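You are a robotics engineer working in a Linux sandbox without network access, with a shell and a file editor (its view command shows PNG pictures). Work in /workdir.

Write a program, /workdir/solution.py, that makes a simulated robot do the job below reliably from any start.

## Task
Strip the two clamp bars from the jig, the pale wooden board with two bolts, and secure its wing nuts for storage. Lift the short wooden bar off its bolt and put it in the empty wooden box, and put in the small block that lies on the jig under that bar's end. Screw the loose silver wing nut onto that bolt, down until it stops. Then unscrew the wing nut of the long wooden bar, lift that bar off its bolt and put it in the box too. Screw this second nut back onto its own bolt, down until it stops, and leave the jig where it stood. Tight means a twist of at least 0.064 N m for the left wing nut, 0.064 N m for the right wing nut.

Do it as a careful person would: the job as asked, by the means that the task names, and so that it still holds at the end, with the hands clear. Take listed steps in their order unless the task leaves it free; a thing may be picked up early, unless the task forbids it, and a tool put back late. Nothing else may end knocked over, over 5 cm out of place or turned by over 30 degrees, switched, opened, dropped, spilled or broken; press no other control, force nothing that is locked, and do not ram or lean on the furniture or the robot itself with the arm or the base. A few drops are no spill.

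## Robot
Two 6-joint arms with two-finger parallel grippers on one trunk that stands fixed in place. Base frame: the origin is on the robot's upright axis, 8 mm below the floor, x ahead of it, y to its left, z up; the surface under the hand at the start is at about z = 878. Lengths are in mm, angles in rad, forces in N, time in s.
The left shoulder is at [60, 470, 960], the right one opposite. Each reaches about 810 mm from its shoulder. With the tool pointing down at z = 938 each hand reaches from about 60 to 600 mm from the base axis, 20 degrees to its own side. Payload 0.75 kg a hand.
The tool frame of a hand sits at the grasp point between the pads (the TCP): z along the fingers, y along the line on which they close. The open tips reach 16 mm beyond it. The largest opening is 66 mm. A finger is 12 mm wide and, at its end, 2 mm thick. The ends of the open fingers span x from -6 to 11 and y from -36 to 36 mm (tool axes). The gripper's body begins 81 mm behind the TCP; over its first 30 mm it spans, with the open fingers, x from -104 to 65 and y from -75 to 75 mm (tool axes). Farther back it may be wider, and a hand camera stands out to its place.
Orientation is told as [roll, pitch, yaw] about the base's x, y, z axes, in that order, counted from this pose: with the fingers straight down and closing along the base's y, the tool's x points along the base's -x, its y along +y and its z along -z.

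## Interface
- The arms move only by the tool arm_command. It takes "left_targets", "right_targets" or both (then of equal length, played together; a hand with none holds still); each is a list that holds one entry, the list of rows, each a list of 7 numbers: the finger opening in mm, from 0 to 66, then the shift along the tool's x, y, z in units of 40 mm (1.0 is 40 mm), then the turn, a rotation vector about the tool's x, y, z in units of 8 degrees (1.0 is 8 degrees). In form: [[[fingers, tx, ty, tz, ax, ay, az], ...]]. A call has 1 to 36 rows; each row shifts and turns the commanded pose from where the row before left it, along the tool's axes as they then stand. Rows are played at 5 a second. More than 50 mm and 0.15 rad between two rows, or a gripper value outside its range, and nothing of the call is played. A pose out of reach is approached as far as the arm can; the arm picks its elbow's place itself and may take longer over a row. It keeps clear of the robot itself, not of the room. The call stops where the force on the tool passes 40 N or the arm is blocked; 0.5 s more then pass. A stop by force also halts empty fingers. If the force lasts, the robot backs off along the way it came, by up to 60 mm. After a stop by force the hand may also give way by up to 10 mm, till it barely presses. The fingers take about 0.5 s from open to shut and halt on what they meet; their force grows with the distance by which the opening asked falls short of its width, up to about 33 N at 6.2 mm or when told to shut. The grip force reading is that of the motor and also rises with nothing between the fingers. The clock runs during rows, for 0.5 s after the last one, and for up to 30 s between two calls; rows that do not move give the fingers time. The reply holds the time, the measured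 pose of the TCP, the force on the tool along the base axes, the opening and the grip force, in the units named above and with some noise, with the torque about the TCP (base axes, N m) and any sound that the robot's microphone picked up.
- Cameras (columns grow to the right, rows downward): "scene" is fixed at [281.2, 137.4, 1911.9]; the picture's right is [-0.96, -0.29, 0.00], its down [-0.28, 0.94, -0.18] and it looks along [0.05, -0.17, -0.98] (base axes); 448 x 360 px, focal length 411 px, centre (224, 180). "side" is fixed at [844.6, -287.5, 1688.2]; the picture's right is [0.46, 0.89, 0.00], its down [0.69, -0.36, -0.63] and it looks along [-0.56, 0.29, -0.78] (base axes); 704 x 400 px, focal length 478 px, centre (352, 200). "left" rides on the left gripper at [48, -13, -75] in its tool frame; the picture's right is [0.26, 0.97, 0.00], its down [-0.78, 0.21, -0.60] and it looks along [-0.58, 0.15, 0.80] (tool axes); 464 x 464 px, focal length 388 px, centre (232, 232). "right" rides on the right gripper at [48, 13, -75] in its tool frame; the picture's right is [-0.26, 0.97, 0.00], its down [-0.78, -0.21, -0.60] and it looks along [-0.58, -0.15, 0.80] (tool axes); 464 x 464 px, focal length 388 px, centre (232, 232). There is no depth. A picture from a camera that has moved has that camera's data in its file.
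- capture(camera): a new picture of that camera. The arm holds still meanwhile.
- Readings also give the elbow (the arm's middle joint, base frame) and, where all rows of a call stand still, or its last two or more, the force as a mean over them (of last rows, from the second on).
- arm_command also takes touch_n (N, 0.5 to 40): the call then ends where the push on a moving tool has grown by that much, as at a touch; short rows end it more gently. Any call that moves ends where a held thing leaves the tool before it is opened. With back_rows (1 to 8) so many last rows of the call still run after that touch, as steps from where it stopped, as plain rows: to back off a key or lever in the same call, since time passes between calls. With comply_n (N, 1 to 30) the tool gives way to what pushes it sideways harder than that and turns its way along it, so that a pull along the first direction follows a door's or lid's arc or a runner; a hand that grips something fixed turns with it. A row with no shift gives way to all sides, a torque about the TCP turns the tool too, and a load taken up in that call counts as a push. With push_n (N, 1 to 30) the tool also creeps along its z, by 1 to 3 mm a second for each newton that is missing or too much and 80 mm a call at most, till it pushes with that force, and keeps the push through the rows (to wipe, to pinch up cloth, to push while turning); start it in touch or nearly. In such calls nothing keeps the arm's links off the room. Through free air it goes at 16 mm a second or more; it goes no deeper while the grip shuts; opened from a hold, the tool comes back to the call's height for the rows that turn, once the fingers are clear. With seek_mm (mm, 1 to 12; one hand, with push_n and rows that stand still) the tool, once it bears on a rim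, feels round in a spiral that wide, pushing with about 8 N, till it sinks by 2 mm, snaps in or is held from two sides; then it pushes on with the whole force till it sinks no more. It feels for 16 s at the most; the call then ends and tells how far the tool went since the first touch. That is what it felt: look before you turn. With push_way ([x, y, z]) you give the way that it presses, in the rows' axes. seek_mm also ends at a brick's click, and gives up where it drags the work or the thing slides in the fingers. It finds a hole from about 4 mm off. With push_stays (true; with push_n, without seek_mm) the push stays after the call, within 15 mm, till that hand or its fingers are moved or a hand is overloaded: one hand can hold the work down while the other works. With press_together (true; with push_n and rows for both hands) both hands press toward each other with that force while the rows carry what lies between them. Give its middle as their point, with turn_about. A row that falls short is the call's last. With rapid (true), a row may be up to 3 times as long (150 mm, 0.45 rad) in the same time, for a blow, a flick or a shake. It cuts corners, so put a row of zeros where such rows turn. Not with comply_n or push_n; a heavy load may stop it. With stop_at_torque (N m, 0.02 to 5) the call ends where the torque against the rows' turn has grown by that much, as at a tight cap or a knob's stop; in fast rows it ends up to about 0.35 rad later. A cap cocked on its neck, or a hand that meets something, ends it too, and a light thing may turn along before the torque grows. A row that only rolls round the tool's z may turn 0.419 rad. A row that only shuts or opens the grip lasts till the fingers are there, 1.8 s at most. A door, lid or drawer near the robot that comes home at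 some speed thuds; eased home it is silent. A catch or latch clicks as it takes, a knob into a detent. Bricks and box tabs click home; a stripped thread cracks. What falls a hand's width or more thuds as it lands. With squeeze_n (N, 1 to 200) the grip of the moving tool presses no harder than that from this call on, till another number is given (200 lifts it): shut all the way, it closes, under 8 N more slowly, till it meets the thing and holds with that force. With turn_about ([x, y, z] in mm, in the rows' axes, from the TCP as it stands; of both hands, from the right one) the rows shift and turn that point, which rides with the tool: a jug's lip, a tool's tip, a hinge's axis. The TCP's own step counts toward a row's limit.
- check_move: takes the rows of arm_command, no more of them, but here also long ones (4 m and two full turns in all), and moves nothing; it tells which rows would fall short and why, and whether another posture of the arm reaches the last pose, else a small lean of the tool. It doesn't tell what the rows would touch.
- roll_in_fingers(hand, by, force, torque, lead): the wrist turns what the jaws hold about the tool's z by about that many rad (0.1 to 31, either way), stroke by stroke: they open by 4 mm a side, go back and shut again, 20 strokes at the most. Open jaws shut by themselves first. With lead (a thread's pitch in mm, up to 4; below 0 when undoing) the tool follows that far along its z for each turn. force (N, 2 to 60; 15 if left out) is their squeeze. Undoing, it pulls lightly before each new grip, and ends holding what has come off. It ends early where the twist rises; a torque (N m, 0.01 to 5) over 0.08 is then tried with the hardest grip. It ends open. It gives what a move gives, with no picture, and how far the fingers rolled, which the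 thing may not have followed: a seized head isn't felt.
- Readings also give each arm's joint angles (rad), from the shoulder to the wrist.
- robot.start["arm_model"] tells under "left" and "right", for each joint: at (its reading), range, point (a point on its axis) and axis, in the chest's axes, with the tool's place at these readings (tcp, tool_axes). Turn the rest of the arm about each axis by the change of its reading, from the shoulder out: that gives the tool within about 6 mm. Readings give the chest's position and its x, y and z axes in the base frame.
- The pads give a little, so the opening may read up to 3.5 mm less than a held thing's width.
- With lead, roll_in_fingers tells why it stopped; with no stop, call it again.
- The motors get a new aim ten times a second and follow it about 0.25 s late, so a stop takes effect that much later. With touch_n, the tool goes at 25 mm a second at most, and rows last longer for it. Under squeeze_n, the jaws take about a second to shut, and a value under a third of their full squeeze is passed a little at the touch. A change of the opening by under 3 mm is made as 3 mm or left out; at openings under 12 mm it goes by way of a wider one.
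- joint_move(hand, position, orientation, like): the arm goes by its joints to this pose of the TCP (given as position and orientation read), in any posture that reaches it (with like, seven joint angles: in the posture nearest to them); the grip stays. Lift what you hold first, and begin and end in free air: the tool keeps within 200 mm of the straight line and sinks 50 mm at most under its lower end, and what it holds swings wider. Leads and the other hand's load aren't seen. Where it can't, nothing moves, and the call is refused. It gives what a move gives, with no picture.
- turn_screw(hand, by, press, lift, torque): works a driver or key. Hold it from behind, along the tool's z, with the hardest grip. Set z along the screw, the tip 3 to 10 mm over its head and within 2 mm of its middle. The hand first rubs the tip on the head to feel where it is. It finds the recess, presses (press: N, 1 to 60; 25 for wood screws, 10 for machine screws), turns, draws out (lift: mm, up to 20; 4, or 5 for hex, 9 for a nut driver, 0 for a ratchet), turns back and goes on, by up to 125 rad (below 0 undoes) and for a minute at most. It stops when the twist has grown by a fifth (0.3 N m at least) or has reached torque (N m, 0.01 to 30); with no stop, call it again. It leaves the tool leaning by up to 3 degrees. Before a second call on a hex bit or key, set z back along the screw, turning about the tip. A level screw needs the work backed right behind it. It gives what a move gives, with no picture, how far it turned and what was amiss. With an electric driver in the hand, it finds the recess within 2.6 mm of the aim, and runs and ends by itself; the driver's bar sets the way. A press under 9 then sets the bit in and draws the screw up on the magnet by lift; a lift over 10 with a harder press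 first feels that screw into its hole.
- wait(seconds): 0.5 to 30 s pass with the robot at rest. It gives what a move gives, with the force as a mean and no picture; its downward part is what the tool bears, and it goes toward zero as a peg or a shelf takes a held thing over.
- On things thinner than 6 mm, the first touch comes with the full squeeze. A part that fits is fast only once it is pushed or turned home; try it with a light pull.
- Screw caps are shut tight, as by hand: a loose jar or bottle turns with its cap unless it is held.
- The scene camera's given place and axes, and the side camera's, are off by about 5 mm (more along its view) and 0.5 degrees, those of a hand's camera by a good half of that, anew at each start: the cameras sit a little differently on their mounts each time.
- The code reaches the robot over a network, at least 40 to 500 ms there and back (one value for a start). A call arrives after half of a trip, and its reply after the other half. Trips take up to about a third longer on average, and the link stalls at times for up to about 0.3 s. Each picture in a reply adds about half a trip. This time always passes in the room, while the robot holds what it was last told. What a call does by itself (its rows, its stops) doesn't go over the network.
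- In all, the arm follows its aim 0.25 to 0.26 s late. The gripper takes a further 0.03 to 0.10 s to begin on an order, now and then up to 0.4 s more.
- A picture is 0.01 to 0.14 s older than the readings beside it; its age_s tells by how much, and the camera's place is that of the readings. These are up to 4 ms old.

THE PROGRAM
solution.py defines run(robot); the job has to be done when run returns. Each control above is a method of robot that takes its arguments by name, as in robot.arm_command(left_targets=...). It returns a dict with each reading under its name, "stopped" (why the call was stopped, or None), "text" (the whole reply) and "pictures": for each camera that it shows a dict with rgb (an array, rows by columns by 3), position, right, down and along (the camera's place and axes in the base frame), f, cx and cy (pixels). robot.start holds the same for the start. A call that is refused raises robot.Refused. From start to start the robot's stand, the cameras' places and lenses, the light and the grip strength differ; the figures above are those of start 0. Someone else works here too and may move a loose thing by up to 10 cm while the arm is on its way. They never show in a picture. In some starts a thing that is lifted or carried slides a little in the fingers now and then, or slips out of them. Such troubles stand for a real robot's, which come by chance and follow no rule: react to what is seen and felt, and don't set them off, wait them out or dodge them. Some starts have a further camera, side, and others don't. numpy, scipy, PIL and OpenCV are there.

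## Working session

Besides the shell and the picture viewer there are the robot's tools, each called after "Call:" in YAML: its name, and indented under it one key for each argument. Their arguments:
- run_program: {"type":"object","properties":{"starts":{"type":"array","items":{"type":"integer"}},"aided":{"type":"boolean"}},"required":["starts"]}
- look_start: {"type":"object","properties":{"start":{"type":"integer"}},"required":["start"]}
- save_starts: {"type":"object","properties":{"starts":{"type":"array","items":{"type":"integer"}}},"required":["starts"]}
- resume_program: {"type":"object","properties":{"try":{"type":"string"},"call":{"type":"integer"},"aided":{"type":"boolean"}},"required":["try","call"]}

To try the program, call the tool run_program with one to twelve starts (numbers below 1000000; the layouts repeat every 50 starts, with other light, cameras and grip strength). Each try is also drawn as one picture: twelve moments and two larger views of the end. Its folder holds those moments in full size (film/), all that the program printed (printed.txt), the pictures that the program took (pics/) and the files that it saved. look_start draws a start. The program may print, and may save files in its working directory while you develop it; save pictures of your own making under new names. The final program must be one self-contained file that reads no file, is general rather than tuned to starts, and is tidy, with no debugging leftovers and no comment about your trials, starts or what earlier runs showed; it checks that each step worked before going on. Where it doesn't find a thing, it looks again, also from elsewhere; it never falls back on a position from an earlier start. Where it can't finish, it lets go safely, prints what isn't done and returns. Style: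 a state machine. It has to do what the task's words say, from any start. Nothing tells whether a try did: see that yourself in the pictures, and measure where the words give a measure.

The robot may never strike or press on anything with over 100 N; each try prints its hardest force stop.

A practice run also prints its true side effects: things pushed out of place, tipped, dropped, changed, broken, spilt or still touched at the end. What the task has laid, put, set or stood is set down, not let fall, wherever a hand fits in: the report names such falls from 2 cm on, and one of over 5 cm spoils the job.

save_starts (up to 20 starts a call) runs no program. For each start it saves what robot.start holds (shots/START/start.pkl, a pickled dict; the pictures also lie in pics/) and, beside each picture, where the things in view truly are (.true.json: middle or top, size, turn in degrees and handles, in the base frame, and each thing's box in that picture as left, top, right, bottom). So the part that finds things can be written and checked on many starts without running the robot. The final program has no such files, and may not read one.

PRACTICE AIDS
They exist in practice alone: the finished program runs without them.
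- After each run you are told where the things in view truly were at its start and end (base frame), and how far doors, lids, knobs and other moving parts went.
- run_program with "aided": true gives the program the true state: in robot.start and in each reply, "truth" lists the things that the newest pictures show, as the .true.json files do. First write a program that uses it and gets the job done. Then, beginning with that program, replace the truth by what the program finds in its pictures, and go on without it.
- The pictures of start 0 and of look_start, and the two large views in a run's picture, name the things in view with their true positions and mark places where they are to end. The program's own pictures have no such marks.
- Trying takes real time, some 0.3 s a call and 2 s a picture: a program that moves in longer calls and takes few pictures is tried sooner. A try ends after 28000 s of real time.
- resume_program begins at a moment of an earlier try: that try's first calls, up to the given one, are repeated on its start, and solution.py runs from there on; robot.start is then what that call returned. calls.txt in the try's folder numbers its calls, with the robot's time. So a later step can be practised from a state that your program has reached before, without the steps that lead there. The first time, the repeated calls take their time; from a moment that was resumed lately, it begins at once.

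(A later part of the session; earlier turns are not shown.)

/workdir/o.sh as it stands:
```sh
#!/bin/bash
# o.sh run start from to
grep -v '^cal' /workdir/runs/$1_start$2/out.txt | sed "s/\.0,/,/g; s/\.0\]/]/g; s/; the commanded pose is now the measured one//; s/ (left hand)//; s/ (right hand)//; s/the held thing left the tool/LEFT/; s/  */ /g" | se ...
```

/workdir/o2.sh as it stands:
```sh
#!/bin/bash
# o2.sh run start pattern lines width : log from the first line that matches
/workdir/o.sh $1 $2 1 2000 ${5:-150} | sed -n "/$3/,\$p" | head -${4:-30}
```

```bash
cd /workdir; for s in 0 7 15 23 35 2 20 30; do echo "--- $s"; grep -E 'setback|TIGHT|  !|MOVED|swung|dragged|Error|stand up|^==|END' runs/028_start$s/out.txt | sed 's/setback while trying to /SB /; s/  */ /g' | cut -c1-170; done
```

```text
--- 0
== 15/36 real 46 cpu 9 stow short bar
32/65 dragged right right [-14.5 -19.1 0.9] ['66:0,0,0 y0 t5', '.', '.', '.', '.', '.', '.', '.', '.', '.', '6:1,0,1 y1 t4', '5:-16,-19,1 y1 t2', '44:-18,-19,0 y1 t5']
== 86/150 real 164 cpu 19 stow block
== 121/213 real 227 cpu 26 screw_down right
 TIGHT 561/837 T26 r6 t5 h26.8 5 -1 2 3 2 4 0 0 4 4 | 51 2 5 3 4 6 7 4 6 8 15 17 16
== 561/837 real 884 cpu 70 unscrew left
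581/872 dragged left left [44.5 -2. 0.6] ['66:-42,2,0 y-4 t5', '.', '.', '.', '.', '.', '.', '.', '6:-42,2,0 y-4 t4', '5:-9,-1,2 y5 t0', '5:-8,0,2 y5 t0', '5:-6,1,1 y6 t1
== 845/1311 real 1387 cpu 107 stow long bar
SB put the long bar in the box: no hand can get hold of the long bar
== 850/1318 real 1396 cpu 110 stow long bar
== 906/1405 real 1489 cpu 120 screw_down left
 TIGHT 1243/1909 T27 r333 t5 h27.1 -1 3 5 -1 2 1 3 2 -0 2 | 65 3 6 1 -1 3 5 5 10 15 2 7 17
== 1243/1909 real 1975 cpu 157 restore_jig None
1254/1936 swung 14 ['66:20,-24,0 y-38 t5', '.', '.', '.', '.', '0:-21,-3,0 y-24 t5', '.']
1266/1958 swung 14 ['.', '.', '.', '.', '.', '.', '0:-65,7,0 y-10 t5', '0:-66,7,0 y-10 t5']
1280/1981 dragged left left [73.1 -8.8 0.2] ['.', '.', '.', '.', '.', '6:-66,7,1 y-10 t4', '6:-2,0,2 y-7 t0', '6:0,1,2 y-7 t0', '44:-3,1,0 y-7 t5']
1291/2000 swung 7 ['.', '.', '.', '.', '.', '0:-26,2,0 y-1 t5', '0:-26,2,0 y0 t5']
1308/2023 dragged left left [26.7 -1.2 0.1] ['.', '.', '.', '.', '.', '.', '.', '.', '6:-26,2,0 y-1 t4', '6:-5,2,2 y2 t0', '.', '44:-8,2,0 y2 t5']
END 1313/2032 jig -8,2,0 y2 t5
--- 7
== 15/33 real 45 cpu 9 stow short bar
== 64/109 real 128 cpu 18 stow block
== 121/196 real 205 cpu 26 screw_down right
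SB screw the loose nut down: the right wing nut is not where it should be on its bolt
== 180/295 real 320 cpu 48 screw_down right
191/317 stand up
SB screw the loose nut down: the right wing nut is no longer where it was
== 197/326 real 348 cpu 57 screw_down right
212/349 stand up
SB screw the loose nut down: the fingers did not close on the right wing nut
== 223/365 real 389 cpu 69 screw_down right
234/380 stand up
SB screw the loose nut down: no hand can get hold of the right wing nut
== 234/380 real 410 cpu 77 screw_down right
244/396 stand up
SB screw the loose nut down: no hand can get hold of the right wing nut
== 244/396 real 429 cpu 84 screw_down right
254/412 stand up
SB screw the loose nut down: no hand can get hold of the right wing nut
== 254/412 real 448 cpu 92 screw_down right
264/427 stand up
SB screw the loose nut down: no hand can get hold of the right wing nut
== 264/427 real 467 cpu 99 screw_down right
273/442 stand up
SB screw the loose nut down: no hand can get hold of the right wing nut
END 275/448 jig 1,1,0 y1 t5
--- 15
== 15/36 real 46 cpu 9 stow short bar
30/66 dragged right right [-49. -20.4 0.4] ['66:0,0,0 y0 t5', '.', '.', '.', '.', '.', '.', '.', '6:0,0,0 y0 t4', '5:-34,-25,1 y-8 t1', '44:-37,-25,0 y-8 t5']
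== 85/157 real 176 cpu 19 stow block
== 118/213 real 228 cpu 25 screw_down right
133/239 dragged right right [5.6 2.1 0.5] ['66:-38,-25,0 y-8 t5', '.', '.', '.', '.', '.', '.', '.', '6:-38,-24,0 y-8 t4', '5:-35,-22,1 y-8 t1', '44:-37,-21,0 y-8 t5']
 ! 198 352.3 ['stopped in row 8 (right hand): the held thing left the tool; the commanded pose is now the measured one']
 TIGHT 520/833 T27 r356 t5 h27.0 0 1 4 1 3 4 3 1 3 1 | 49 5 5 5 7 5 0 3 5 12 15 15 15
== 520/833 real 881 cpu 71 unscrew left
537/872 dragged left left [-8.4 91. 0.3] ['66:-34,-11,0 y-10 t5', '.', '.', '.', '.', '.', '.', '.', '.', '5:-39,76,1 y-24 t0', '44:-42,77,0 y-24 t5']
548/893 swung 14 ['.', '.', '.', '.', '.', '0:-83,86,0 y-11 t5', '.']
562/914 dragged left left [39.3 -5.8 -0.1] ['.', '.', '.', '.', '.', '.', '.', '5:-82,86,0 y-11 t4', '5:-50,81,1 y-5 t0', '44:-53,81,0 y-5 t5']
577/934 dragged left left [ 6.3 -0.7 -0.8] ['.', '.', '.', '.', '.', '.', '.', '6:-52,81,0 y-5 t2', '5:-49,80,1 y-5 t0', '44:-50,80,0 y-4 t5']
SB unscrew the long bar's nut: the left wing nut is not where it should be on its bolt
== 597/961 real 1003 cpu 86 unscrew left
SB unscrew the long bar's nut: the jig has turned with the nut
== 921/1470 real 1495 cpu 127 unscrew left
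933/1498 swung -14 ['66:-60,67,0 y33 t5', '.', '.', '.', '.', '0:-23,81,0 y19 t5', '0:-22,81,0 y19 t5']
944/1520 swung -14 ['.', '.', '.', '.', '.', '0:18,88,0 y6 t5', '.']
959/1540 dragged left left [-71.8 -6.4 -0.8] ['.', '.', '.', '.', '.', '.', '.', '.', '17:18,87,0 y6 t4', '44:18,87,0 y6 t5']
974/1561 dragged left left [-71.4 -5.5 -0.6] ['.', '.', '.', '.', '.', '.', '.', '.', '17:17,86,0 y6 t5', '.']
987/1579 dragged left left [-70.9 -4.4 -0.6] ['.', '.', '.', '.', '.', '.', '17:17,85,0 y6 t5', '.']
1001/1598 dragged left left [-70.5 -4. -0.6] ['.', '.', '.', '.', '.', '.', '.', '.', '.']
1015/1617 dragged left left [-70.3 -3.7 -0.8] ['.', '.', '.', '.', '.', '.', '.', '17:16,86,0 y6 t4', '44:16,86,0 y6 t5']
SB unscrew the long bar's nut: the jig does not stay where it is slid
== 1015/1617 real 1611 cpu 136 unscrew left
1030/1638 dragged left left [-69.5 -4.2 -0.8] ['.', '.', '.', '.', '.', '.', '.', '17:16,84,0 y6 t5', '.']
1045/1658 dragged left left [-69.8 -2.8 -0.7] ['.', '.', '.', '.', '.', '.', '.', '.', '17:17,84,0 y6 t5', '.']
1057/1674 dragged left left [-70.7 -2.8 -0.8] ['.', '.', '.', '.', '.', '.', '.']
1072/1695 dragged left left [-70.8 -3. -0.6] ['.', '.', '.', '.', '.', '.', '.', '.', '.', '.']
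1087/1715 dragged left left [-70.6 -2.3 -0.6] ['.', '.', '.', '.', '.', '.', '.', '.', '17:17,83,0 y6 t5', '.']
1104/1737 dragged left left [-70.1 -1.7 -0.7] ['.', '.', '.', '.', '.', '.', '.', '.', '.', '.', '17:16,83,0 y6 t5', '.']
1121/1759 dragged left left [-69.9 -1.4 -0.6] ['.', '.', '.', '.', '.', '.', '.', '.', '.', '.', '.', '.']
SB unscrew the long bar's nut: the jig does not stay where it is slid
== 1121/1759 real 1723 cpu 146 unscrew left
1137/1781 dragged left left [-69.9 -1.4 -0.6] ['.', '.', '.', '.', '.', '.', '.', '.', '15:15,83,0 y6 t3', '44:15,82,0 y6 t5']
1149/1798 dragged left left [-68. -1.1 -0.7] ['.', '.', '.', '.', '.', '17:15,84,0 y6 t5', '.']
1166/1821 dragged left left [-68.9 -1.7 -0.7] ['.', '.', '.', '.', '.', '.', '.', '.', '.', '.', '17:16,84,0 y6 t5', '.']
1180/1840 dragged left left [-68.8 -2.5 -0.7] ['.', '.', '.', '.', '.', '.', '.', '17:15,84,0 y6 t5', '.']
1195/1859 dragged left left [-68.3 -2.1 -0.8] ['.', '.', '.', '.', '.', '.', '.', '.', '17:15,84,0 y6 t4', '44:15,84,0 y6 t5']
1208/1877 dragged left left [-68.3 -2. -0.6] ['.', '.', '.', '.', '.', '.', '.', '.']
1220/1894 dragged left left [-68.2 -2.3 -0.7] ['.', '.', '.', '.', '.', '17:16,84,0 y6 t5', '.']
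SB unscrew the long bar's nut: the jig does not stay where it is slid
== 1220/1894 real 1826 cpu 156 unscrew left
1236/1915 dragged left left [-69. -3.1 -0.8] ['.', '.', '.', '.', '.', '.', '.', '.', '17:15,84,0 y6 t5', '.']
1250/1934 dragged left left [-68.1 -3. -0.6] ['.', '.', '.', '.', '.', '.', '.', '.', '.']
1265/1954 dragged left left [-67.8 -3.1 -0.9] ['.', '.', '.', '.', '.', '.', '.', '.', '17:13,83,0 y6 t4', '44:13,83,0 y6 t5']
1281/1975 dragged left left [-66.2 -1.8 -0.9] ['.', '.', '.', '.', '.', '.', '.', '.', '.', '.', '.']
1296/1995 dragged left left [-66.4 -1.1 -0.7] ['.', '.', '.', '.', '.', '.', '.', '.', '17:13,82,0 y6 t5', '.']
1311/2015 dragged left left [-65.9 -0.3 -0.7] ['.', '.', '.', '.', '.', '.', '.', '.', '17:12,82,0 y6 t4', '44:12,82,0 y6 t5']
1328/2038 dragged left left [-65.7 -1.1 -0.9] ['.', '.', '.', '.', '.', '.', '.', '.', '.', '.', '17:12,81,0 y5 t5', '.']
SB unscrew the long bar's nut: the jig does not stay where it is slid
== 1328/2038 real 1933 cpu 165 unscrew left
1343/2058 dragged left left [-65.3 -0.2 -0.8] ['.', '.', '.', '.', '.', '.', '.', '17:12,80,0 y5 t5', '.']
1357/2076 dragged left left [-64.6 0.9 -0.6] ['.', '.', '.', '.', '.', '.', '.', '17:11,80,0 y5 t5', '.']
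1370/2094 dragged left left [-64. 1.8 -0.8] ['.', '.', '.', '.', '.', '.', '17:12,80,0 y5 t5', '.']
1386/2115 dragged left left [-64.6 0.9 -0.8] ['.', '.', '.', '.', '.', '.', '.', '.', '.', '17:12,82,0 y5 t5', '.']
1400/2134 dragged left left [-64.8 -0.7 -0.7] ['.', '.', '.', '.', '.', '.', '.', '17:13,82,0 y6 t5', '.']
1417/2156 dragged left left [-66.3 -0.3 -0.6] ['.', '.', '.', '.', '.', '.', '.', '.', '.', '.', '17:13,81,0 y6 t5', '.']
1430/2174 dragged left left [-66.2 0.1 -0.8] ['.', '.', '.', '.', '.', '.', '17:12,82,0 y6 t4', '44:11,82,0 y6 t5']
SB unscrew the long bar's nut: the jig does not stay where it is slid
== 1430/2174 real 2028 cpu 173 unscrew left
1445/2194 dragged left left [-64.2 -0.4 -0.7] ['.', '.', '.', '.', '.', '.', '.', '17:11,81,0 y6 t5', '.']
1460/2213 dragged left left [-64. 0.1 -0.7] ['.', '.', '.', '.', '.', '.', '.', '.', '17:11,81,0 y6 t4', '44:11,81,0 y6 t5']
1473/2231 dragged left left [-64.1 0.9 -0.7] ['.', '.', '.', '.', '.', '.', '.', '.']
1490/2254 dragged left left [-64.1 0.1 -0.9] ['.', '.', '.', '.', '.', '.', '.', '.', '.', '.', '.', '.']
1508/2277 dragged left left [-64.1 0.7 -0.7] ['.', '.', '.', '.', '.', '.', '.', '.', '.', '.', '.', '17:10,79,0 y5 t4', '44:10,79,0 y5 t5']
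1522/2296 dragged left left [-63.1 2.5 -0.6] ['.', '.', '.', '.', '.', '.', '.', '.', '.']
1536/2315 dragged left left [-63.1 1.9 -0.7] ['.', '.', '.', '.', '.', '.', '.', '17:9,79,0 y5 t5', '44:10,79,0 y5 t5']
SB unscrew the long bar's nut: the jig does not stay where it is slid
END 1538/2321 jig 10,79,0 y5 t5
--- 23
== 15/35 real 46 cpu 9 stow short bar
32/65 dragged right right [-42.6 -16.7 0.5] ['66:0,0,0 y0 t5', '.', '.', '.', '.', '.', '.', '.', '.', '6:1,-1,1 y0 t2', '6:-30,-20,1 y-4 t1', '6:-31,-20,1 y-4 t1', '44:-
== 89/151 real 165 cpu 19 stow block
== 122/204 real 220 cpu 26 screw_down right
 TIGHT 542/790 T27 r7 t5 h26.5 3 0 3 4 4 0 -0 0 3 3 | 49 2 5 3 1 6 2 6 3 7 16 18 15
== 542/790 real 850 cpu 77 unscrew left
557/821 dragged left left [ 6.8 25. -0.3] ['66:-43,8,0 y-7 t5', '.', '.', '.', '.', '6:-43,8,0 y-7 t4', '6:-37,31,1 y-10 t1', '.', '44:-39,32,0 y-10 t5']
 ! 868 1295.6 ['stopped in row 3 (left hand): the held thing left the tool; the commanded pose is now the measured one']
 ! 874 1303.2 ['stopped in row 4 (left hand): the force on the tool passed its limit at 40 N (the readings are from after the stop); the commanded pose is now the measure
SB unscrew the long bar's nut: something is in the way of the left wing nut
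 ! 883 1312.9 ['stopped in row 4 (left hand): the force on the tool passed its limit at 40 N (the readings are from after the stop); the commanded pose is now the measure
SB unscrew the long bar's nut: something is in the way of the left wing nut
 ! 891 1321.9 ['stopped in row 2 (left hand): the force on the tool passed its limit at 40 N (the readings are from after the stop); the commanded pose is now the measure
SB unscrew the long bar's nut: something is in the way of the left wing nut
SB unscrew the long bar's nut: the left wing nut slipped out of the hand
== 905/1338 real 1436 cpu 117 unscrew left
920/1374 swung 14 ['66:18,80,0 y-69 t5', '.', '.', '.', '0:17,81,0 y-69 t3', '0:17,81,0 y-69 t4', '0:-18,137,0 y-50 t5', '0:-19,137,0 y-50 t5']
933/1401 swung 14 ['.', '.', '.', '.', '.', '0:-50,164,0 y-37 t5', '.']
943/1421 swung 14 ['.', '.', '.', '.', '.', '0:-88,185,0 y-22 t5', '.']
957/1439 dragged left left [ 60.9 -155.5 -0. ] ['.', '.', '.', '.', '.', '.', '.', '.', '.']
970/1456 dragged left left [ 61. -155.8 0.2] ['.', '.', '.', '.', '.', '.', '.', '.']
982/1471 dragged left left [ 60.9 -155.9 0.1] ['.', '.', '.', '.', '.', '.', '.']
996/1488 dragged left left [ 60.7 -156.1 0. ] ['.', '.', '.', '.', '.', '.', '.', '23:-87,186,0 y-23 t5', '.']
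SB unscrew the long bar's nut: the jig does not stay where it is slid
== 996/1488 real 1574 cpu 140 unscrew left
1010/1506 dragged left left [ 60. -156.9 -0.1] ['.', '.', '.', '.', '.', '.', '.', '.']
1022/1521 dragged left left [ 59.9 -157.5 -0.1] ['.', '.', '.', '.', '.', '24:-87,187,0 y-23 t5', '.']
1035/1537 dragged left left [ 59.1 -157.9 -0.1] ['.', '.', '.', '.', '.', '.', '.', '.']
1048/1554 dragged left left [ 59.2 -158.3 -0.1] ['.', '.', '.', '.', '.', '.', '23:-86,187,0 y-23 t5', '.']
1060/1569 dragged left left [ 59. -158.2 0.1] ['.', '.', '.', '.', '.', '.', '.']
1072/1585 dragged left left [ 58.7 -158.5 0.2] ['.', '.', '.', '.', '.', '22:-87,187,0 y-23 t5', '44:-91,181,0 y-23 t5']
1085/1601 dragged left left [ 63.3 -152.6 -0.1] ['.', '.', '.', '.', '.', '.', '.', '44:-97,174,0 y-23 t5']
SB unscrew the long bar's nut: the jig does not stay where it is slid
== 1085/1601 real 1671 cpu 150 unscrew left
1099/1619 dragged left left [ 77.3 -156.3 -0.3] ['66:-103,183,0 y-27 t5', '.', '.', '.', '.', '.', '.', '44:-98,189,0 y-27 t5']
1111/1634 dragged left left [ 73.4 -161. 0.2] ['66:-99,188,0 y-27 t5', '.', '.', '.', '.', '22:-99,190,0 y-27 t4', '44:-92,198,0 y-27 t5']
SB unscrew the long bar's nut: the jig is not where it was
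== 1119/1652 real 1751 cpu 182 unscrew left
SB unscrew the long bar's nut: the jig is not where it was
 ! 1127 1707.3 ['heard: thud']
END 1127/1707 jig -211,278,-18 y-44 t11
--- 35
== 15/36 real 49 cpu 10 stow short bar
30/62 dragged right right [ -8.7 -19.1 0.6] ['66:0,0,0 y0 t5', '.', '.', '.', '.', '.', '.', '.', '6:1,0,1 y0 t3', '6:-9,-18,1 y0 t1', '44:-12,-18,0 y0 t5']
== 79/140 real 148 cpu 19 stow block
== 110/191 real 199 cpu 26 screw_down right
 TIGHT 451/692 T27 r5 t5 h26.5 2 2 -1 6 3 -3 3 0 6 0 | 74 3 3 6 7 3 5 7 8 3 13 17 16
== 451/692 real 777 cpu 66 unscrew left
468/726 dragged left left [-22. 33.7 0.2] ['66:-12,-10,0 y1 t5', '.', '.', '.', '.', '.', '.', '.', '6:-11,-9,0 y1 t4', '6:-32,24,1 y-2 t1', '44:-34,24,0 y-2 t5']
 ! 735 1148.7 ['stopped in row 3 (left hand): the force on the tool passed its limit at 40 N (the readings are from after the stop); the commanded pose is now the measure
SB unscrew the long bar's nut: the left hand was stopped in row 3 (left hand): the force on the tool passed its limit at 40 N (the readings are from after the stop); the 
 ! 737 1151.9 ['stopped in row 5 (left hand): the force on the tool passed its limit at 40 N (the readings are from after the stop); the commanded pose is now the measure
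SB unscrew the long bar's nut: the left hand was stopped in row 5 (left hand): the force on the tool passed its limit at 40 N (the readings are from after the stop); the 
 ! 739 1155.2 ['stopped in row 5 (left hand): the force on the tool passed its limit at 40 N (the readings are from after the stop); the commanded pose is now the measure
SB unscrew the long bar's nut: the left hand was stopped in row 5 (left hand): the force on the tool passed its limit at 40 N (the readings are from after the stop); the 
 ! 741 1158.2 ['stopped in row 5 (left hand): the force on the tool passed its limit at 40 N (the readings are from after the stop); the commanded pose is now the measure
SB unscrew the long bar's nut: the left hand was stopped in row 5 (left hand): the force on the tool passed its limit at 40 N (the readings are from after the stop); the 
 ! 745 1166.5 ['stopped in row 2 (left hand): the force on the tool passed its limit at 40 N (the readings are from after the stop); the commanded pose is now the measure
 ! 750 1173.2 ['stopped in row 2 (left hand): the force on the tool passed its limit at 40 N (the readings are from after the stop); the commanded pose is now the measure
SB unscrew the long bar's nut: something is in the way of the left wing nut
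SB unscrew the long bar's nut: something is in the way of the left wing nut
 ! 770 1196.7 ['stopped in row 2 (left hand): the force on the tool passed its limit at 41 N (the readings are from after the stop); the commanded pose is now the measure
SB unscrew the long bar's nut: the left wing nut slipped out of the hand
== 774/1201 real 1321 cpu 107 unscrew left
793/1238 dragged left left [-51.8 -94.2 -0.7] ['66:32,114,0 y-19 t5', '.', '.', '.', '.', '.', '.', '.', '.']
805/1253 dragged left left [-54.8 -93.4 -0.8] ['.', '.', '.', '.', '.', '.', '.']
817/1268 dragged left left [-54.8 -93.5 -0.9] ['.', '.', '.', '.', '.', '.', '.']
832/1286 dragged left left [-54.7 -93.4 -0.8] ['.', '.', '.', '.', '.', '.', '.', '.', '15:33,114,0 y-19 t5', '.']
845/1302 dragged left left [-54.8 -93.8 -0.8] ['.', '.', '.', '.', '.', '.', '.', '.']
858/1318 dragged left left [-55.4 -94.2 -1. ] ['.', '.', '.', '.', '.', '.', '15:34,115,0 y-19 t5', '.']
872/1335 dragged left left [-56. -94.5 -0.8] ['.', '.', '.', '.', '.', '.', '.', '.', '.']
SB unscrew the long bar's nut: the jig does not stay where it is slid
END 874/1339 jig 34,115,0 y-19 t5
--- 2
== 15/34 real 51 cpu 10 stow short bar
29/54 dragged left right [-16.6 18.4 0.3] ['66:0,0,0 y0 t5', '.', '.', '.', '.', '.', '.', '6:1,-1,0 y0 t3', '6:-9,16,1 y-3 t1', '44:-12,16,0 y-3 t5']
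== 78/119 real 139 cpu 20 stow block
== 136/202 real 218 cpu 29 screw_down right
 TIGHT 495/697 T26 r272 t5 h26.5 3 3 4 -0 -6 2 3 2 2 2 | 48 5 8 6 4 3 -3 4 7 6 7 13 17
== 495/697 real 781 cpu 76 unscrew left
513/723 dragged left left [ 16.4 -12.4 0.2] ['66:-15,12,0 y-1 t5', '.', '.', '.', '.', '.', '.', '6:-14,13,0 y-1 t3', '6:-2,-2,1 y2 t1', '.', '.', '43:6,7,0 y3 t5']
== 800/1142 real 1233 cpu 112 stow long bar
== 852/1217 real 1309 cpu 121 screw_down left
SB screw the second nut back down: the jig has turned with the nut
== 925/1328 real 1428 cpu 134 screw_down left
938/1355 swung 14 ['66:26,-1,0 y-52 t5', '.', '.', '.', '.', '.', '0:-10,23,0 y-39 t5', '.']
949/1375 swung 14 ['.', '.', '.', '.', '.', '0:-49,38,0 y-27 t5', '0:-50,38,0 y-27 t5']
961/1395 swung 14 ['.', '.', '.', '.', '.', '.', '0:-93,45,0 y-14 t5', '.']
975/1412 dragged left left [102.6 -44.3 0.3] ['.', '.', '.', '.', '.', '.', '.', '17:-94,43,0 y-14 t5', '.']
987/1426 dragged left left [104. -43.7 0.3] ['.', '.', '.', '.', '.', '17:-95,43,0 y-14 t5', '.']
999/1440 dragged left left [104.4 -43.1 0.2] ['.', '.', '.', '.', '.', '17:-95,42,0 y-15 t5', '.']
1011/1453 dragged left left [105.6 -42. 0.3] ['.', '.', '.', '.', '.', '17:-96,42,0 y-15 t5', '.']
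SB screw the second nut back down: the jig does not stay where it is slid
== 1011/1453 real 1524 cpu 143 screw_down left
1027/1471 dragged left left [105.7 -41.9 0.4] ['.', '.', '.', '.', '.', '.', '.', '.', '17:-96,41,0 y-15 t5', '.']
1041/1486 dragged left left [106.7 -40.7 0.2] ['.', '.', '.', '.', '.', '.', '.', '17:-97,40,0 y-15 t5', '.']
1053/1501 dragged left left [106.7 -40.7 0.3] ['.', '.', '.', '.', '.', '.', '.']
1065/1514 dragged left left [107.7 -39.4 0.2] ['.', '.', '.', '.', '.', '17:-98,39,0 y-15 t5', '.']
1077/1528 dragged left left [108.3 -39.3 0.4] ['.', '.', '.', '.', '.', '.', '.']
1089/1542 dragged left left [109.1 -38.2 -0. ] ['.', '.', '.', '.', '.', '17:-99,38,0 y-15 t5', '.']
1101/1556 dragged left left [109.4 -37.8 0.1] ['.', '.', '.', '.', '.', '17:-99,38,0 y-15 t4', '44:-99,38,0 y-15 t5']
SB screw the second nut back down: the jig does not stay where it is slid
== 1101/1556 real 1607 cpu 153 screw_down left
1116/1573 dragged left left [109.4 -38. 0.4] ['.', '.', '.', '.', '.', '.', '.', '17:-101,34,0 y-15 t5', '.']
1130/1588 dragged left left [111.3 -34.4 0.2] ['.', '.', '.', '.', '.', '.', '.', '17:-102,33,0 y-15 t5', '.']
1142/1602 dragged left left [112.5 -32.6 0.2] ['.', '.', '.', '.', '.', '17:-105,29,0 y-16 t5', '.']
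1156/1617 dragged left left [116.1 -29.2 0.2] ['.', '.', '.', '.', '.', '.', '.', '17:-107,27,0 y-16 t5', '.']
1168/1630 dragged left left [118.5 -27.3 0.1] ['.', '.', '.', '.', '.', '17:-109,25,0 y-16 t5', '.']
1180/1644 dragged left left [120.5 -24.7 0.2] ['.', '.', '.', '.', '.', '17:-110,24,0 y-16 t5', '.']
1192/1658 dragged left left [120.8 -24.8 0.3] ['.', '.', '.', '.', '.', '.', '.']
SB screw the second nut back down: the jig does not stay where it is slid
== 1192/1658 real 1688 cpu 163 screw_down left
1208/1676 dragged left left [121.8 -23.6 0.2] ['.', '.', '.', '.', '.', '.', '.', '.', '.', '.']
1220/1690 dragged left left [120.8 -24.8 0.3] ['.', '.', '.', '.', '.', '17:-114,20,0 y-17 t5', '.']
1232/1704 dragged left left [125.2 -20.3 0.4] ['.', '.', '.', '.', '.', '.', '.']
1246/1719 dragged left left [125.5 -19.7 0.1] ['.', '.', '.', '.', '.', '.', '.', '17:-117,17,0 y-17 t4', '44:-117,17,0 y-17 t5']
1258/1733 dragged left left [128.5 -17.1 0.2] ['.', '.', '.', '.', '.', '.', '.']
1273/1749 dragged left left [128.7 -16.7 0. ] ['.', '.', '.', '.', '.', '.', '.', '.', '17:-120,14,0 y-17 t5', '.']
1285/1763 dragged left left [131.6 -14.1 0.5] ['.', '.', '.', '.', '.', '.', '.']
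SB screw the second nut back down: the jig does not stay where it is slid
== 1285/1763 real 1766 cpu 173 screw_down left
1300/1780 dragged left left [131.4 -14.5 0.5] ['.', '.', '.', '.', '.', '.', '.', '17:-121,13,0 y-17 t5', '.']
1314/1795 dragged left left [132.3 -13.6 0.3] ['.', '.', '.', '.', '.', '.', '.', '17:-124,10,0 y-17 t5', '.']
1326/1808 dragged left left [135. -11.1 0.4] ['.', '.', '.', '.', '.', '17:-124,11,0 y-17 t5', '.']
1339/1823 dragged left left [134.8 -11.2 0.2] ['.', '.', '.', '.', '.', '.', '17:-127,7,0 y-17 t6', '44:-126,7,0 y-17 t5']
1351/1837 dragged left left [137.5 -7.8 0.1] ['.', '.', '.', '.', '.', '17:-129,4,0 y-17 t6', '44:-129,4,0 y-17 t5']
1365/1852 dragged left left [139.8 -4.2 -0.1] ['.', '.', '.', '.', '.', '.', '.', '17:-129,3,0 y-17 t5', '.']
1379/1867 dragged left left [139.5 -3.1 0.1] ['.', '.', '.', '.', '.', '.', '.', '17:-131,0,0 y-17 t6', '44:-131,0,0 y-17 t5']
SB screw the second nut back down: the jig does not stay where it is slid
== 1379/1867 real 1847 cpu 182 screw_down left
1393/1883 dragged left left [141.6 -1.2 -0.2] ['.', '.', '.', '.', '.', '.', '.', '.']
1406/1897 dragged left left [142. -1.2 0.1] ['.', '.', '.', '.', '.', '.', '17:-134,-2,0 y-17 t6', '44:-133,-2,0 y-17 t6']
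1420/1912 dragged left left [143.3 1.7 -0.1] ['.', '.', '.', '.', '.', '.', '.', '.', '.']
1433/1927 dragged left left [143.5 1.5 -0.1] ['.', '.', '.', '.', '.', '.', '.', '.']
1447/1942 dragged left left [143.8 2.4 -0.4] ['.', '.', '.', '.', '.', '.', '.', '17:-136,-5,0 y-17 t7', '44:-135,-5,-1 y-17 t6']
1459/1955 dragged left left [145.4 4.2 -0.2] ['.', '.', '.', '.', '.', '17:-137,-6,0 y-17 t6', '44:-137,-6,-1 y-17 t6']
1471/1969 dragged left left [147.1 6.1 -0.4] ['.', '.', '.', '.', '.', '17:-138,-8,-1 y-17 t6', '.']
SB screw the second nut back down: the jig does not stay where it is slid
== 1471/1969 real 1924 cpu 192 screw_down left
1485/1985 dragged left left [147.9 7.6 -0.4] ['.', '.', '.', '.', '.', '.', '.', '.']
1499/2000 dragged left left [148. 7.3 -0.4] ['.', '.', '.', '.', '.', '.', '.', '17:-139,-9,-1 y-17 t7', '44:-139,-9,-1 y-17 t6']
1512/2014 dragged left left [148.6 8.9 -0.2] ['.', '.', '.', '.', '.', '.', '17:-139,-10,-1 y-17 t6', '.']
1526/2029 dragged left left [149. 8.9 -0.4] ['.', '.', '.', '.', '.', '.', '.', '17:-137,-8,-1 y-17 t6', '.']
1538/2042 dragged left left [147.6 7.7 -0.3] ['.', '.', '.', '.', '.', '18:-136,-6,-1 y-17 t6', '.']
1550/2056 dragged left left [146. 5.6 -0.4] ['.', '.', '.', '.', '.', '.', '.']
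1563/2070 dragged left left [146.2 5.8 -0.2] ['.', '.', '.', '.', '.', '.', '18:-137,-7,-1 y-17 t6', '.']
SB screw the second nut back down: the jig does not stay where it is slid
END 1565/2075 jig -137,-7,-1 y-17 t6
--- 20
== 15/32 real 49 cpu 10 stow short bar
28/51 dragged left right [-13. 10.8 0.2] ['66:0,0,0 y0 t5', '.', '.', '.', '.', '.', '6:0,0,0 y0 t4', '6:-8,8,1 y-3 t2', '44:-9,8,0 y-3 t5']
SB put the short bar in the box: row 1 steps farther than a row can; nothing moved
== 77/118 real 134 cpu 18 stow short bar
== 83/128 real 143 cpu 20 stow block
== 139/202 real 218 cpu 28 screw_down right
 TIGHT 479/673 T26 r275 t5 h26.1 3 -1 4 5 1 4 3 2 3 1 | 49 6 3 4 8 2 6 4 5 2 11 17 19
== 479/673 real 757 cpu 66 unscrew left
== 737/1067 real 1192 cpu 102 stow long bar
== 791/1144 real 1268 cpu 111 screw_down left
 TIGHT 1094/1570 T26 r159 t5 h26.8 7 5 2 7 2 -0 2 4 -1 -1 | 46 10 5 2 6 4 6 5 5 7 16 17 17
== 1094/1570 real 1707 cpu 147 restore_jig None
1105/1592 swung 12 ['66:0,5,0 y-12 t5', '.', '.', '.', '.', '0:-40,7,0 y-1 t5', '.']
1118/1610 dragged left left [40.2 -6.9 -0.1] ['.', '.', '.', '.', '.', '6:-41,7,0 y-1 t4', '6:-6,-1,1 y3 t0', '44:-10,-1,0 y3 t5']
1130/1627 swung -3 ['.', '.', '.', '.', '.', '.', '0:-3,-2,0 y1 t5', '.']
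END 1135/1636 jig -3,-2,0 y1 t5
--- 30
== 15/34 real 45 cpu 9 stow short bar
 ! 52 90.6 ['stopped in row 5 (right hand): the held thing left the tool; the commanded pose is now the measured one']
SB put the short bar in the box: the short bar slipped out of the hand
== 54/93 real 105 cpu 14 stow short bar
== 95/153 real 165 cpu 25 stow block
== 151/234 real 245 cpu 33 screw_down right
 TIGHT 482/713 T27 r250 t5 h26.8 4 3 3 7 2 6 4 1 2 9 | 49 6 -4 2 -2 4 -1 6 7 6 20 14 17
== 482/713 real 795 cpu 75 unscrew left
== 740/1130 real 1228 cpu 110 stow long bar
 ! 757 1158.7 ['stopped in row 15 (left hand): the held thing left the tool; the commanded pose is now the measured one']
SB put the long bar in the box: the long bar slipped out of the hand
== 759/1161 real 1257 cpu 115 stow long bar
== 794/1220 real 1322 cpu 131 screw_down left
 TIGHT 1098/1666 T26 r135 t5 h27.0 8 -1 7 -0 -4 1 -2 4 0 9 | 49 -2 10 8 10 -3 2 -1 1 8 20 9 16
== 1098/1666 real 1780 cpu 168 restore_jig None
1109/1687 swung -5 ['66:5,4,0 y5 t5', '.', '.', '.', '.', '0:19,5,0 y0 t5', '.']
1123/1705 dragged left left [-18.2 -5.1 0.4] ['.', '.', '.', '.', '.', '.', '6:19,5,0 y0 t4', '6:2,2,0 y0 t4', '44:2,2,0 y0 t5']
END 1128/1712 jig 2,2,0 y0 t5
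```

```bash
cd /workdir && ./o2.sh 028 2 'screw_down left' 22 150; echo; ./o2.sh 028 0 'screw_down left' 26 150
```

```text
== 852/1217 real 1309 cpu 121 screw_down left
 72 jig m0.23 s0.96 v0.32 (9,13,0.0 y4) jig 10,12,0 y5 t5
 73 again left wing nut m0.44 s0.62 v1.00 e-1,-0,2 t5
 74 again left wing nut m0.46 s0.70 v1.00 e-1,0,2 t5
867/1238 picked left wing nut l 0.0 28.1 [-0.5 0. 17.8] jig 10,12,0 y5 t5
 75 held m0.45 s0.68 v0.88 [-0.8 -0.3 19. ] 1 e-0,1,1 t6
 76 jig m0.15 s0.89 v0.20 (8,13,0.3 y5) jig 9,12,0 y5 t5
 77 914/1312 h48.7>48.4 T49 r288 t5 [ 1.5 1.6 18.6] LLLtLtLL jig 14,11,0 y-12 t5
 78 925/1328 h47.1>47.7 T47 r332 t5 [-0.1 7. 18.8] t jig 26,-1,0 y-52 t5
setback while trying to screw the second nut back down: the jig has turned with the nut
== 925/1328 real 1428 cpu 134 screw_down left
 79 jig m0.22 s0.93 v0.30 (25,-3,0.9 y-52) jig 26,-1,0 y-52 t5
938/1355 swung 14 ['66:26,-1,0 y-52 t5', '.', '.', '.', '.', '.', '0:-10,23,0 y-39 t5', '.']
 80 jig m0.19 s0.93 v0.27 (-11,20,0.3 y-39) jig -10,23,0 y-39 t5
949/1375 swung 14 ['.', '.', '.', '.', '.', '0:-49,38,0 y-27 t5', '0:-50,38,0 y-27 t5']
 81 jig m0.18 s0.88 v0.27 (-51,36,-0.2 y-27) jig -50,38,0 y-27 t5
961/1395 swung 14 ['.', '.', '.', '.', '.', '.', '0:-93,45,0 y-14 t5', '.']
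 82 jig m0.16 s0.84 v0.27 (-94,43,-0.2 y-14) jig -93,45,0 y-14 t5
 83 jig m0.09 s0.93 v0.14 (-94,42,-0.2 y-14) jig -93,45,0 y-14 t5
975/1412 dragged left left [102.6 -44.3 0.3] ['.', '.', '.', '.', '.', '.', '.', '17:-94,43,0 y-14 t5', '.']
 84 jig m0.18 s0.86 v0.30 (-95,42,-0.3 y-14) jig -94,43,0 y-14 t5
 85 jig m0.10 s0.94 v0.13 (-95,43,-0.4 y-14) jig -94,43,0 y-14 t5

== 906/1405 real 1489 cpu 120 screw_down left
 65 jig m0.25 s0.89 v0.35 (-4,-9,-0.3 y8) jig -4,-8,0 y8 t5
 66 again left wing nut m0.37 s0.52 v1.00 e-1,-1,1 t5
 67 again left wing nut m0.38 s0.58 v1.00 e-0,-1,1 t5
922/1430 picked left wing nut l 0.0 28.1 [-1.3 0. 18.5] jig -4,-8,0 y8 t5
 68 held m0.41 s0.66 v0.87 [-0.9 -0.1 20.5] -0 e-0,-1,-1 t6
 69 jig m0.15 s0.88 v0.21 (-5,-9,-0.7 y8) jig -4,-8,0 y8 t5
 70 936/1456 h53.0>53.5 T54 r204 t5 [ 1. -0.7 21.3] LLttLttL jig -4,-6,0 y9 t5
 rough stroke 950/1481 51.7
 71 966/1504 h49.6>49.8 T50 r103 t5 [ 0.4 0.9 21. ] Ltt jig -2,-5,0 y6 t5
 rough stroke 979/1528 47.7
 72 994/1550 h47.1>46.7 T48 r291 t5 [-0.4 1.7 22.4] L jig 1,-6,0 y1 t5
 73 1003/1567 h45.4>45.3 T46 r293 t5 [ 0.2 -2. 24.9] jig 2,-8,0 y1 t5
 74 1188/1846 h28.9>28.1 T28 r347 t5 [ 0.7 0. 22.7] Lt jig 0,-11,0 y1 t5
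 75 1210/1870 h27.5>27.3 T27 r177 t5 [-0.2 0.3 19. ] Ltt jig -1,-11,0 y0 t5
 76 1226/1890 h26.8>26.4 T27 r34 t5 [ 0. -0.3 24.6] jig 0,-12,0 y0 t5
 77 1243/1909 h26.1>27.1 T27 r333 t5 [ 0.7 1.3 19.8] Ltt jig 20,-24,0 y-38 t5
 TIGHT 1243/1909 T27 r333 t5 h27.1 -1 3 5 -1 2 1 3 2 -0 2 | 65 3 6 1 -1 3 5 5 10 15 2 7 17
== 1243/1909 real 1975 cpu 157 restore_jig None
 78 jig m0.23 s0.94 v0.32 (20,-26,-0.0 y-38) jig 20,-24,0 y-38 t5
1254/1936 swung 14 ['66:20,-24,0 y-38 t5', '.', '.', '.', '.', '0:-21,-3,0 y-24 t5', '.']
 79 jig m0.21 s0.91 v0.30 (-22,-4,0.2 y-24) jig -21,-3,0 y-24 t5
1266/1958 swung 14 ['.', '.', '.', '.', '.', '.', '0:-65,7,0 y-10 t5', '0:-66,7,0 y-10 t5']
 80 jig m0.17 s0.82 v0.29 (-67,7,-0.1 y-10) jig -66,7,0 y-10 t5
 81 jig m0.09 s0.90 v0.14 (-67,7,-0.2 y-10) jig -66,7,0 y-10 t5
1280/1981 dragged left left [73.1 -8.8 0.2] ['.', '.', '.', '.', '.', '6:-66,7,1 y-10 t4', '6:-2,0,2 y-7 t0', '6:0,1,2 y-7 t0', '44:-3,1,0 y-7 t5']
```

```bash
cd /workdir && for s in 23 35; do ./o2.sh 028 $s 'unscrew left' 24 130 | grep -v dragged | sed '/setback/,$d'; echo; done;  ./o2.sh 028 7 'screw_down right' 24 150
```

```text
== 542/790 real 850 cpu 77 unscrew left
 43 jig m0.33 s0.97 v0.42 (-42,7,0.4 y-7) jig -43,8,0 y-7 t5
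 44 jig m0.09 s0.85 v0.14 (-43,6,0.0 y-7) jig -43,8,0 y-7 t5
 45 jig m0.20 s0.91 v0.29 (-38,31,-0.3 y-11) jig -39,32,0 y-10 t5
 46 565/830 h27.5>25.9 T26 r0 t5 [-0.1 -0.2 45.9] L jig -39,32,0 y-10 t5
 47 574/842 h26.0>26.7 T26 r39 t5 [-2.8 -0.5 12. ] L jig -39,31,0 y-10 t5
 48 585/856 h26.8>26.8 T26 r79 t5 [-1.3 1.1 21.8] Ltt jig -40,30,0 y-10 t5
 49 594/872 h28.0>27.8 T27 r75 t5 [-0.7 -0.3 25.8] jig -37,31,0 y-9 t5
 rough stroke 604/886 28.5
 50 689/1024 h39.1>39.7 T38 r238 t5 [ 0.3 0.3 25. ] LttLtLtt jig -36,29,0 y-7 t5
 rough stroke 767/1140 46.1
 rough stroke 775/1152 47.4
 rough stroke 822/1224 51.5
 rough stroke 842/1255 52.0
 51 843/1255 h52.0>52.6 T52 r111 t5 [-2.4 -1.3 25.1] LttLttLt jig -38,32,0 y-2 t5
 52 854/1270 h53.3>53.0 T53 r291 t5 [-0.8 -0.2 26.9] Ltt jig -37,32,0 y-2 t5
 53 stays True m0.07 s0.74 v0.14 4.5 nut 60.1 jig -37,28,5 y-2 t5
 54 held m0.41 s0.58 v0.85 [ 2. -0.7 21. ] -3 e5,-2,-2 t5
 ! 868 1295.6 ['stopped in row 3: LEFT']
 ! 874 1303.2 ['stopped in row 4: the force on the tool passed its limit at 40 N (the readings are from after the stop)']

== 451/692 real 777 cpu 66 unscrew left
 43 jig m0.33 s0.91 v0.43 (-11,-10,-0.1 y0) jig -12,-10,0 y1 t5
 44 jig m0.11 s0.91 v0.16 (-11,-10,-0.3 y1) jig -12,-10,0 y1 t5
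 45 jig m0.20 s0.91 v0.29 (-34,23,-0.2 y-2) jig -34,24,0 y-2 t5
 46 476/735 h27.5>27.9 T26 r0 t5 [ 0.3 -0.4 40.9] Ltt jig -34,24,0 y-2 t5
 47 487/750 h28.1>27.3 T27 r40 t5 [ 2.1 0.9 24.1] Lt jig -32,23,0 y-2 t5
 48 496/763 h27.4>27.2 T27 r80 t5 [ 1.4 0.8 19.9] Lt jig -32,23,0 y-2 t5
 49 506/780 h28.5>28.2 T28 r79 t5 [ 1.3 1.1 19.8] jig -32,24,0 y-2 t5
 50 524/812 h30.3>31.1 T30 r75 t5 [ 1. 1.2 19.1] jig -33,23,0 y-1 t5
 rough stroke 625/984 44.8
 rough stroke 637/1000 44.4
 51 692/1083 h49.9>49.3 T49 r48 t5 [ 1.3 2.1 25. ] tLttLttL jig -30,24,0 y1 t5
 52 729/1137 h52.7>53.2 T53 r220 t5 [-0.7 0.3 17.4] LtLtt jig -26,25,0 y2 t5
 53 stays True m0.11 s0.86 v0.16 4.9 nut 59.4 jig -27,25,5 y2 t4
 ! 735 1148.7 ['stopped in row 3: the force on the tool passed its limit at 40 N (the readings are from after the stop)']

== 121/196 real 205 cpu 26 screw_down right
 29 jig m0.43 s0.97 v0.56 (-1,1,-0.0 y0) jig 0,1,0 y0 t5
 30 lying right wing nut NO m0.21 s0.30 v1.00 ; m0.24 s0.22 v1.00 
 31 lying right wing nut NO m0.29 s0.40 v1.00 ; m0.32 s0.37 v1.00 
 32 lying right wing nut m0.42 s0.62 v1.00 ; m0.32 s0.43 v1.00 e-5,3,-1 t0
 33 again right wing nut m0.46 s0.74 v1.00 e-3,2,-0 t0
 34 again right wing nut m0.50 s0.81 v1.00 e-4,0,1 t0
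 35 again right wing nut m0.51 s0.75 v1.00 e-5,-0,1 t0
145/243 picked right wing nut l -5.0 26.5 [ 1.2 0. 16.9] jig 0,1,0 y0 t5
 36 held NO m0.21 s0.40 v0.82 [ 1.2 0. 16.9] -5 e4,-1,-7 t15
153/256 released; fell 7.0 believed -1.1 e7,1,-0 t5 jig -1,-1,0 y0 t5
 37 again right wing nut m0.46 s0.73 v1.00 e4,-2,1 t5
 38 again right wing nut m0.47 s0.75 v1.00 e3,-2,1 t5
164/269 picked right wing nut l 0.0 28.1 [-0.6 0. 18.1] jig -1,-1,0 y0 t5
 39 held m0.37 s0.47 v0.87 [-0.1 1.2 18.9] 1 e-2,-3,2 t6
 40 jig m0.14 s0.79 v0.23 (-2,-4,-0.8 y0) jig -1,-1,0 y0 t5
 41 179/295 NO m0.09 s0.17 v1.00 ; m0.08 s0.48 v0.23 ; m0.08 s0.49 v0.23 ; m0.09 s0.24 v1.00 h53.0>53.0 T-4 r338 t109 [ 9.1 -0.7 12.8] ttLLLttL jig 1,
 42 180/295 NO m0.14 s0.26 v1.00 ; m0.08 s0.49 v0.22 ; m0.09 s0.50 v0.22 ; m0.04 s0.18 v1.00 h53.0>53.0 T-4 r338 t109 [10.7 -1.5 12.2] jig 1,1,0 y1 t5
setback while trying to screw the loose nut down: the right wing nut is not where it should be on its bolt
== 180/295 real 320 cpu 48 screw_down right
 43 jig m0.28 s0.93 v0.39 (-1,1,0.1 y1) jig 1,1,0 y1 t5
 44 jig m0.21 s0.96 v0.29 (-0,0,0.1 y1) jig 1,1,0 y1 t5
 45 on_bolt right wing nut NO m0.06 s0.23 v1.00 e54,40,62 t109
 46 lying right wing nut m0.23 s0.40 v1.00 ; m0.46 s0.71 v1.00 e-1,-0,4 t109
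```

```bash
cd /workdir && ls runs | tr '\n' ' ' | sed 's/_start/:/g'; echo; for r in runs/02[0-6]*; do f=$r/out.txt; [ -f $f ] && echo "$r $(grep -oE ' T-?[0-9.]+ r' $f | tr -d 'Tr ' | sort -n | head -1) $(grep -c 'heard' $f) $(grep -E '^==' $f | tail -1 | cut -c1-60)"; done 2>/dev/null | head -50
```

```text
004:0 005:18 006:18 007:18 008:11 008:26 008:3 008:35 009:11 009:3 010:16 010:18 010:26 010:27 011:14 011:17 011:3 011:30 011:35 011:46 012:17 012:3 012:30 012:46 013:11 013:17 013:27 013:3 013:30 013:46 014:11 014:17 014:27 014:3 014:30 014:46 015:17 015:3 015:30 015:31 016:11 016:16 016:3 016:30 017:11 017:3 017:30 018:0 018:11 018:3 018:30 019:0 019:11 019:15 019:3 019:30 019:35 020:30 021:30 022:30 023:30 024:30 025:30 026:30 027:0 027:1 027:15 027:23 027:30 027:7 028:0 028:15 028:2 028:20 028:23 028:30 028:35 028:7 
runs/020_start30  0 
runs/021_start30  0 
runs/022_start30  0 
runs/023_start30  0 
runs/024_start30  0 
runs/025_start30  0 
runs/026_start30  0 
```

```bash
cd /workdir && grep -l heard runs/*/out.txt runs/*/printed.txt 2>/dev/null | head -20; grep -h heard runs/*/out.txt | grep -oE "heard[^']*" | sort | uniq -c; for r in 020 021 022 023 024 025 026; do echo "## $r $(wc -l < runs/${r}_start30/out.txt)"; tail -3 runs/${r}_start30/out.txt | cut -c1-220; done; ls dev
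```

```text
runs/015_start17/out.txt
runs/017_start30/out.txt
runs/028_start23/out.txt
      3 heard: thud
      1 heard: thud, thud, thud
## 020 15
11 [384.0, 95.0, 911.0] 16.6 z921.8 q2.41 -110.0/5/905.0 m0.05 f4 | -110.0/5/905.0 m0.06 f13 | -110.0/5/905.0 m0.09 f3 | -110.0/4/905.0 m0.17 f6 | -110.0/4/905.0 m0.12 f1 | -110.0/4/905.0 m0.15 f3 | -110.0/5/905.0 m-0.06
12 [383.0, 96.0, 911.0] 15.1 z919.3 q2.42 -110.0/5/905.0 m-0.02 f1 | -110.0/4/905.0 m0.05 f8 | -110.0/4/905.0 m0.10 f4 | -110.0/4/905.0 m0.09 f2 | -111.0/4/905.0 m0.15 f2 | -111.0/3/905.0 m0.13 f5 | -111.0/5/905.0 m-0.04
13 [383.0, 95.0, 910.0] 15.4 z919.0 q2.41 -111.0/5/905.0 m0.10 f2 | -111.0/4/905.0 m0.11 f7 | -111.0/4/905.0 m0.06 f1 | -111.0/4/905.0 m0.11 f4 | -111.0/4/905.0 m0.09 f1 | -111.0/3/905.0 m0.13 f2 | -111.0/5/905.0 m-0.06 
## 021 21
18 -103/4/[863.0, 947.0] N[384.0, 95.0, 917.0] -99.0 t4 L921.0 o17.3 p[378.4, 91.5, 924.2] m[-0.52, 0.09, 0.17] f[-2.6, 5.5, 0.4]
19 -103/4/[863.0, 947.0] N[383.0, 95.0, 917.0] -143.0 t4 L921.0 o17.3 p[378.6, 91.6, 924.2] m[-0.06, 0.24, 0.13] f[0.0, 0.8, 2.6]
20 -103/5/[862.0, 948.0] N[383.0, 95.0, 917.0] -144.0 t5 L921.0 o50.4 p[377.9, 91.9, 924.1] m[0.28, 0.25, 0.0] f[4.8, -6.1, 2.8]
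## 022 12
9 4 914.0 21.1 | -6/5 r158 m-3 | -6/5 r158 m5 | -6/5 r158 m8 | -6/5 r158 m3 | -6/5 r158 m4 | -6/5 r158 m6 | -6/5 r158 m4
10 2 914.0 21.1 | -6/5 r158 m4 | -6/5 r158 m4 | -6/5 r158 m2 | -6/5 r158 m-1 | -6/5 r158 m9 | -6/5 r158 m1 | -6/5 r158 m0
11 1 914.0 21.1 | -6/5 r158 m7 | -6/5 r158 m7 | -6/5 r158 m-1 | -6/5 r158 m-1 | -6/5 r158 m10 | -6/5 r158 m3 | -6/5 r158 m4
## 023 27
23 30.0 343.0 -86.0 0.0 2 7 -2 4 0.0
24 30.0 343.0 -86.0 0.0 4 5 5 3 0.0
25 30.0 343.0 -86.0 0.0 1 2 3 -1 0.0
## 024 12
                                ~^^^^^^^^^^^^^^^^^^^^
KeyError: 'left_orientation'

## 025 14
11 29.0 63.0 -79.0 26.9 0 -6 -3 -2 -3 -7 -8 -7 26.4
12 30.0 242.0 -78.0 26.9 -5 -4 -6 -1 -1 -5 -4 -1 26.4
13 30.0 63.0 -78.0 26.9 -2 3 0 1 -1 1 -2 -1 26.4
## 026 21
[0, 20, 0] {} [323.4, 386.2, 888.2] [12.0, -14.0, 6.1] jig 47,-17,0 y-8 t5 613.7
[0, -20, 0] {} [322.2, 384.3, 887.6] [-6.6, 12.1, 7.2] jig 47,-17,0 y-8 t5 615.5
[0, 0, 40] {} [315.8, 378.2, 915.4] [2.3, 0.8, -10.4] jig 47,-17,0 y-8 t5 616.8
an.py
ba.py
base0.py
base1.py
chk.py
data.py
dbg.py
e1.py
e2.py
e3.py
e4.py
e5.py
ed.py
eng.py
f1.py
fingers.pkl
hx.py
jigfit.pkl
kin.py
lag.py
ld.py
m1.py
m2.py
m3.py
m4.py
m5.py
m6.py
m7.py
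m8.py
m9.py
mont.py
nutfit.pkl
plan.py
reach.py
reach2.py
summ.py
t1.py
t2.py
vis0.py
vw.py
x0.py
x1.py
x10.py
x2.py
x3.py
x4.py
x5.py
x6.py
x7.py
x8.py
x9.py
```

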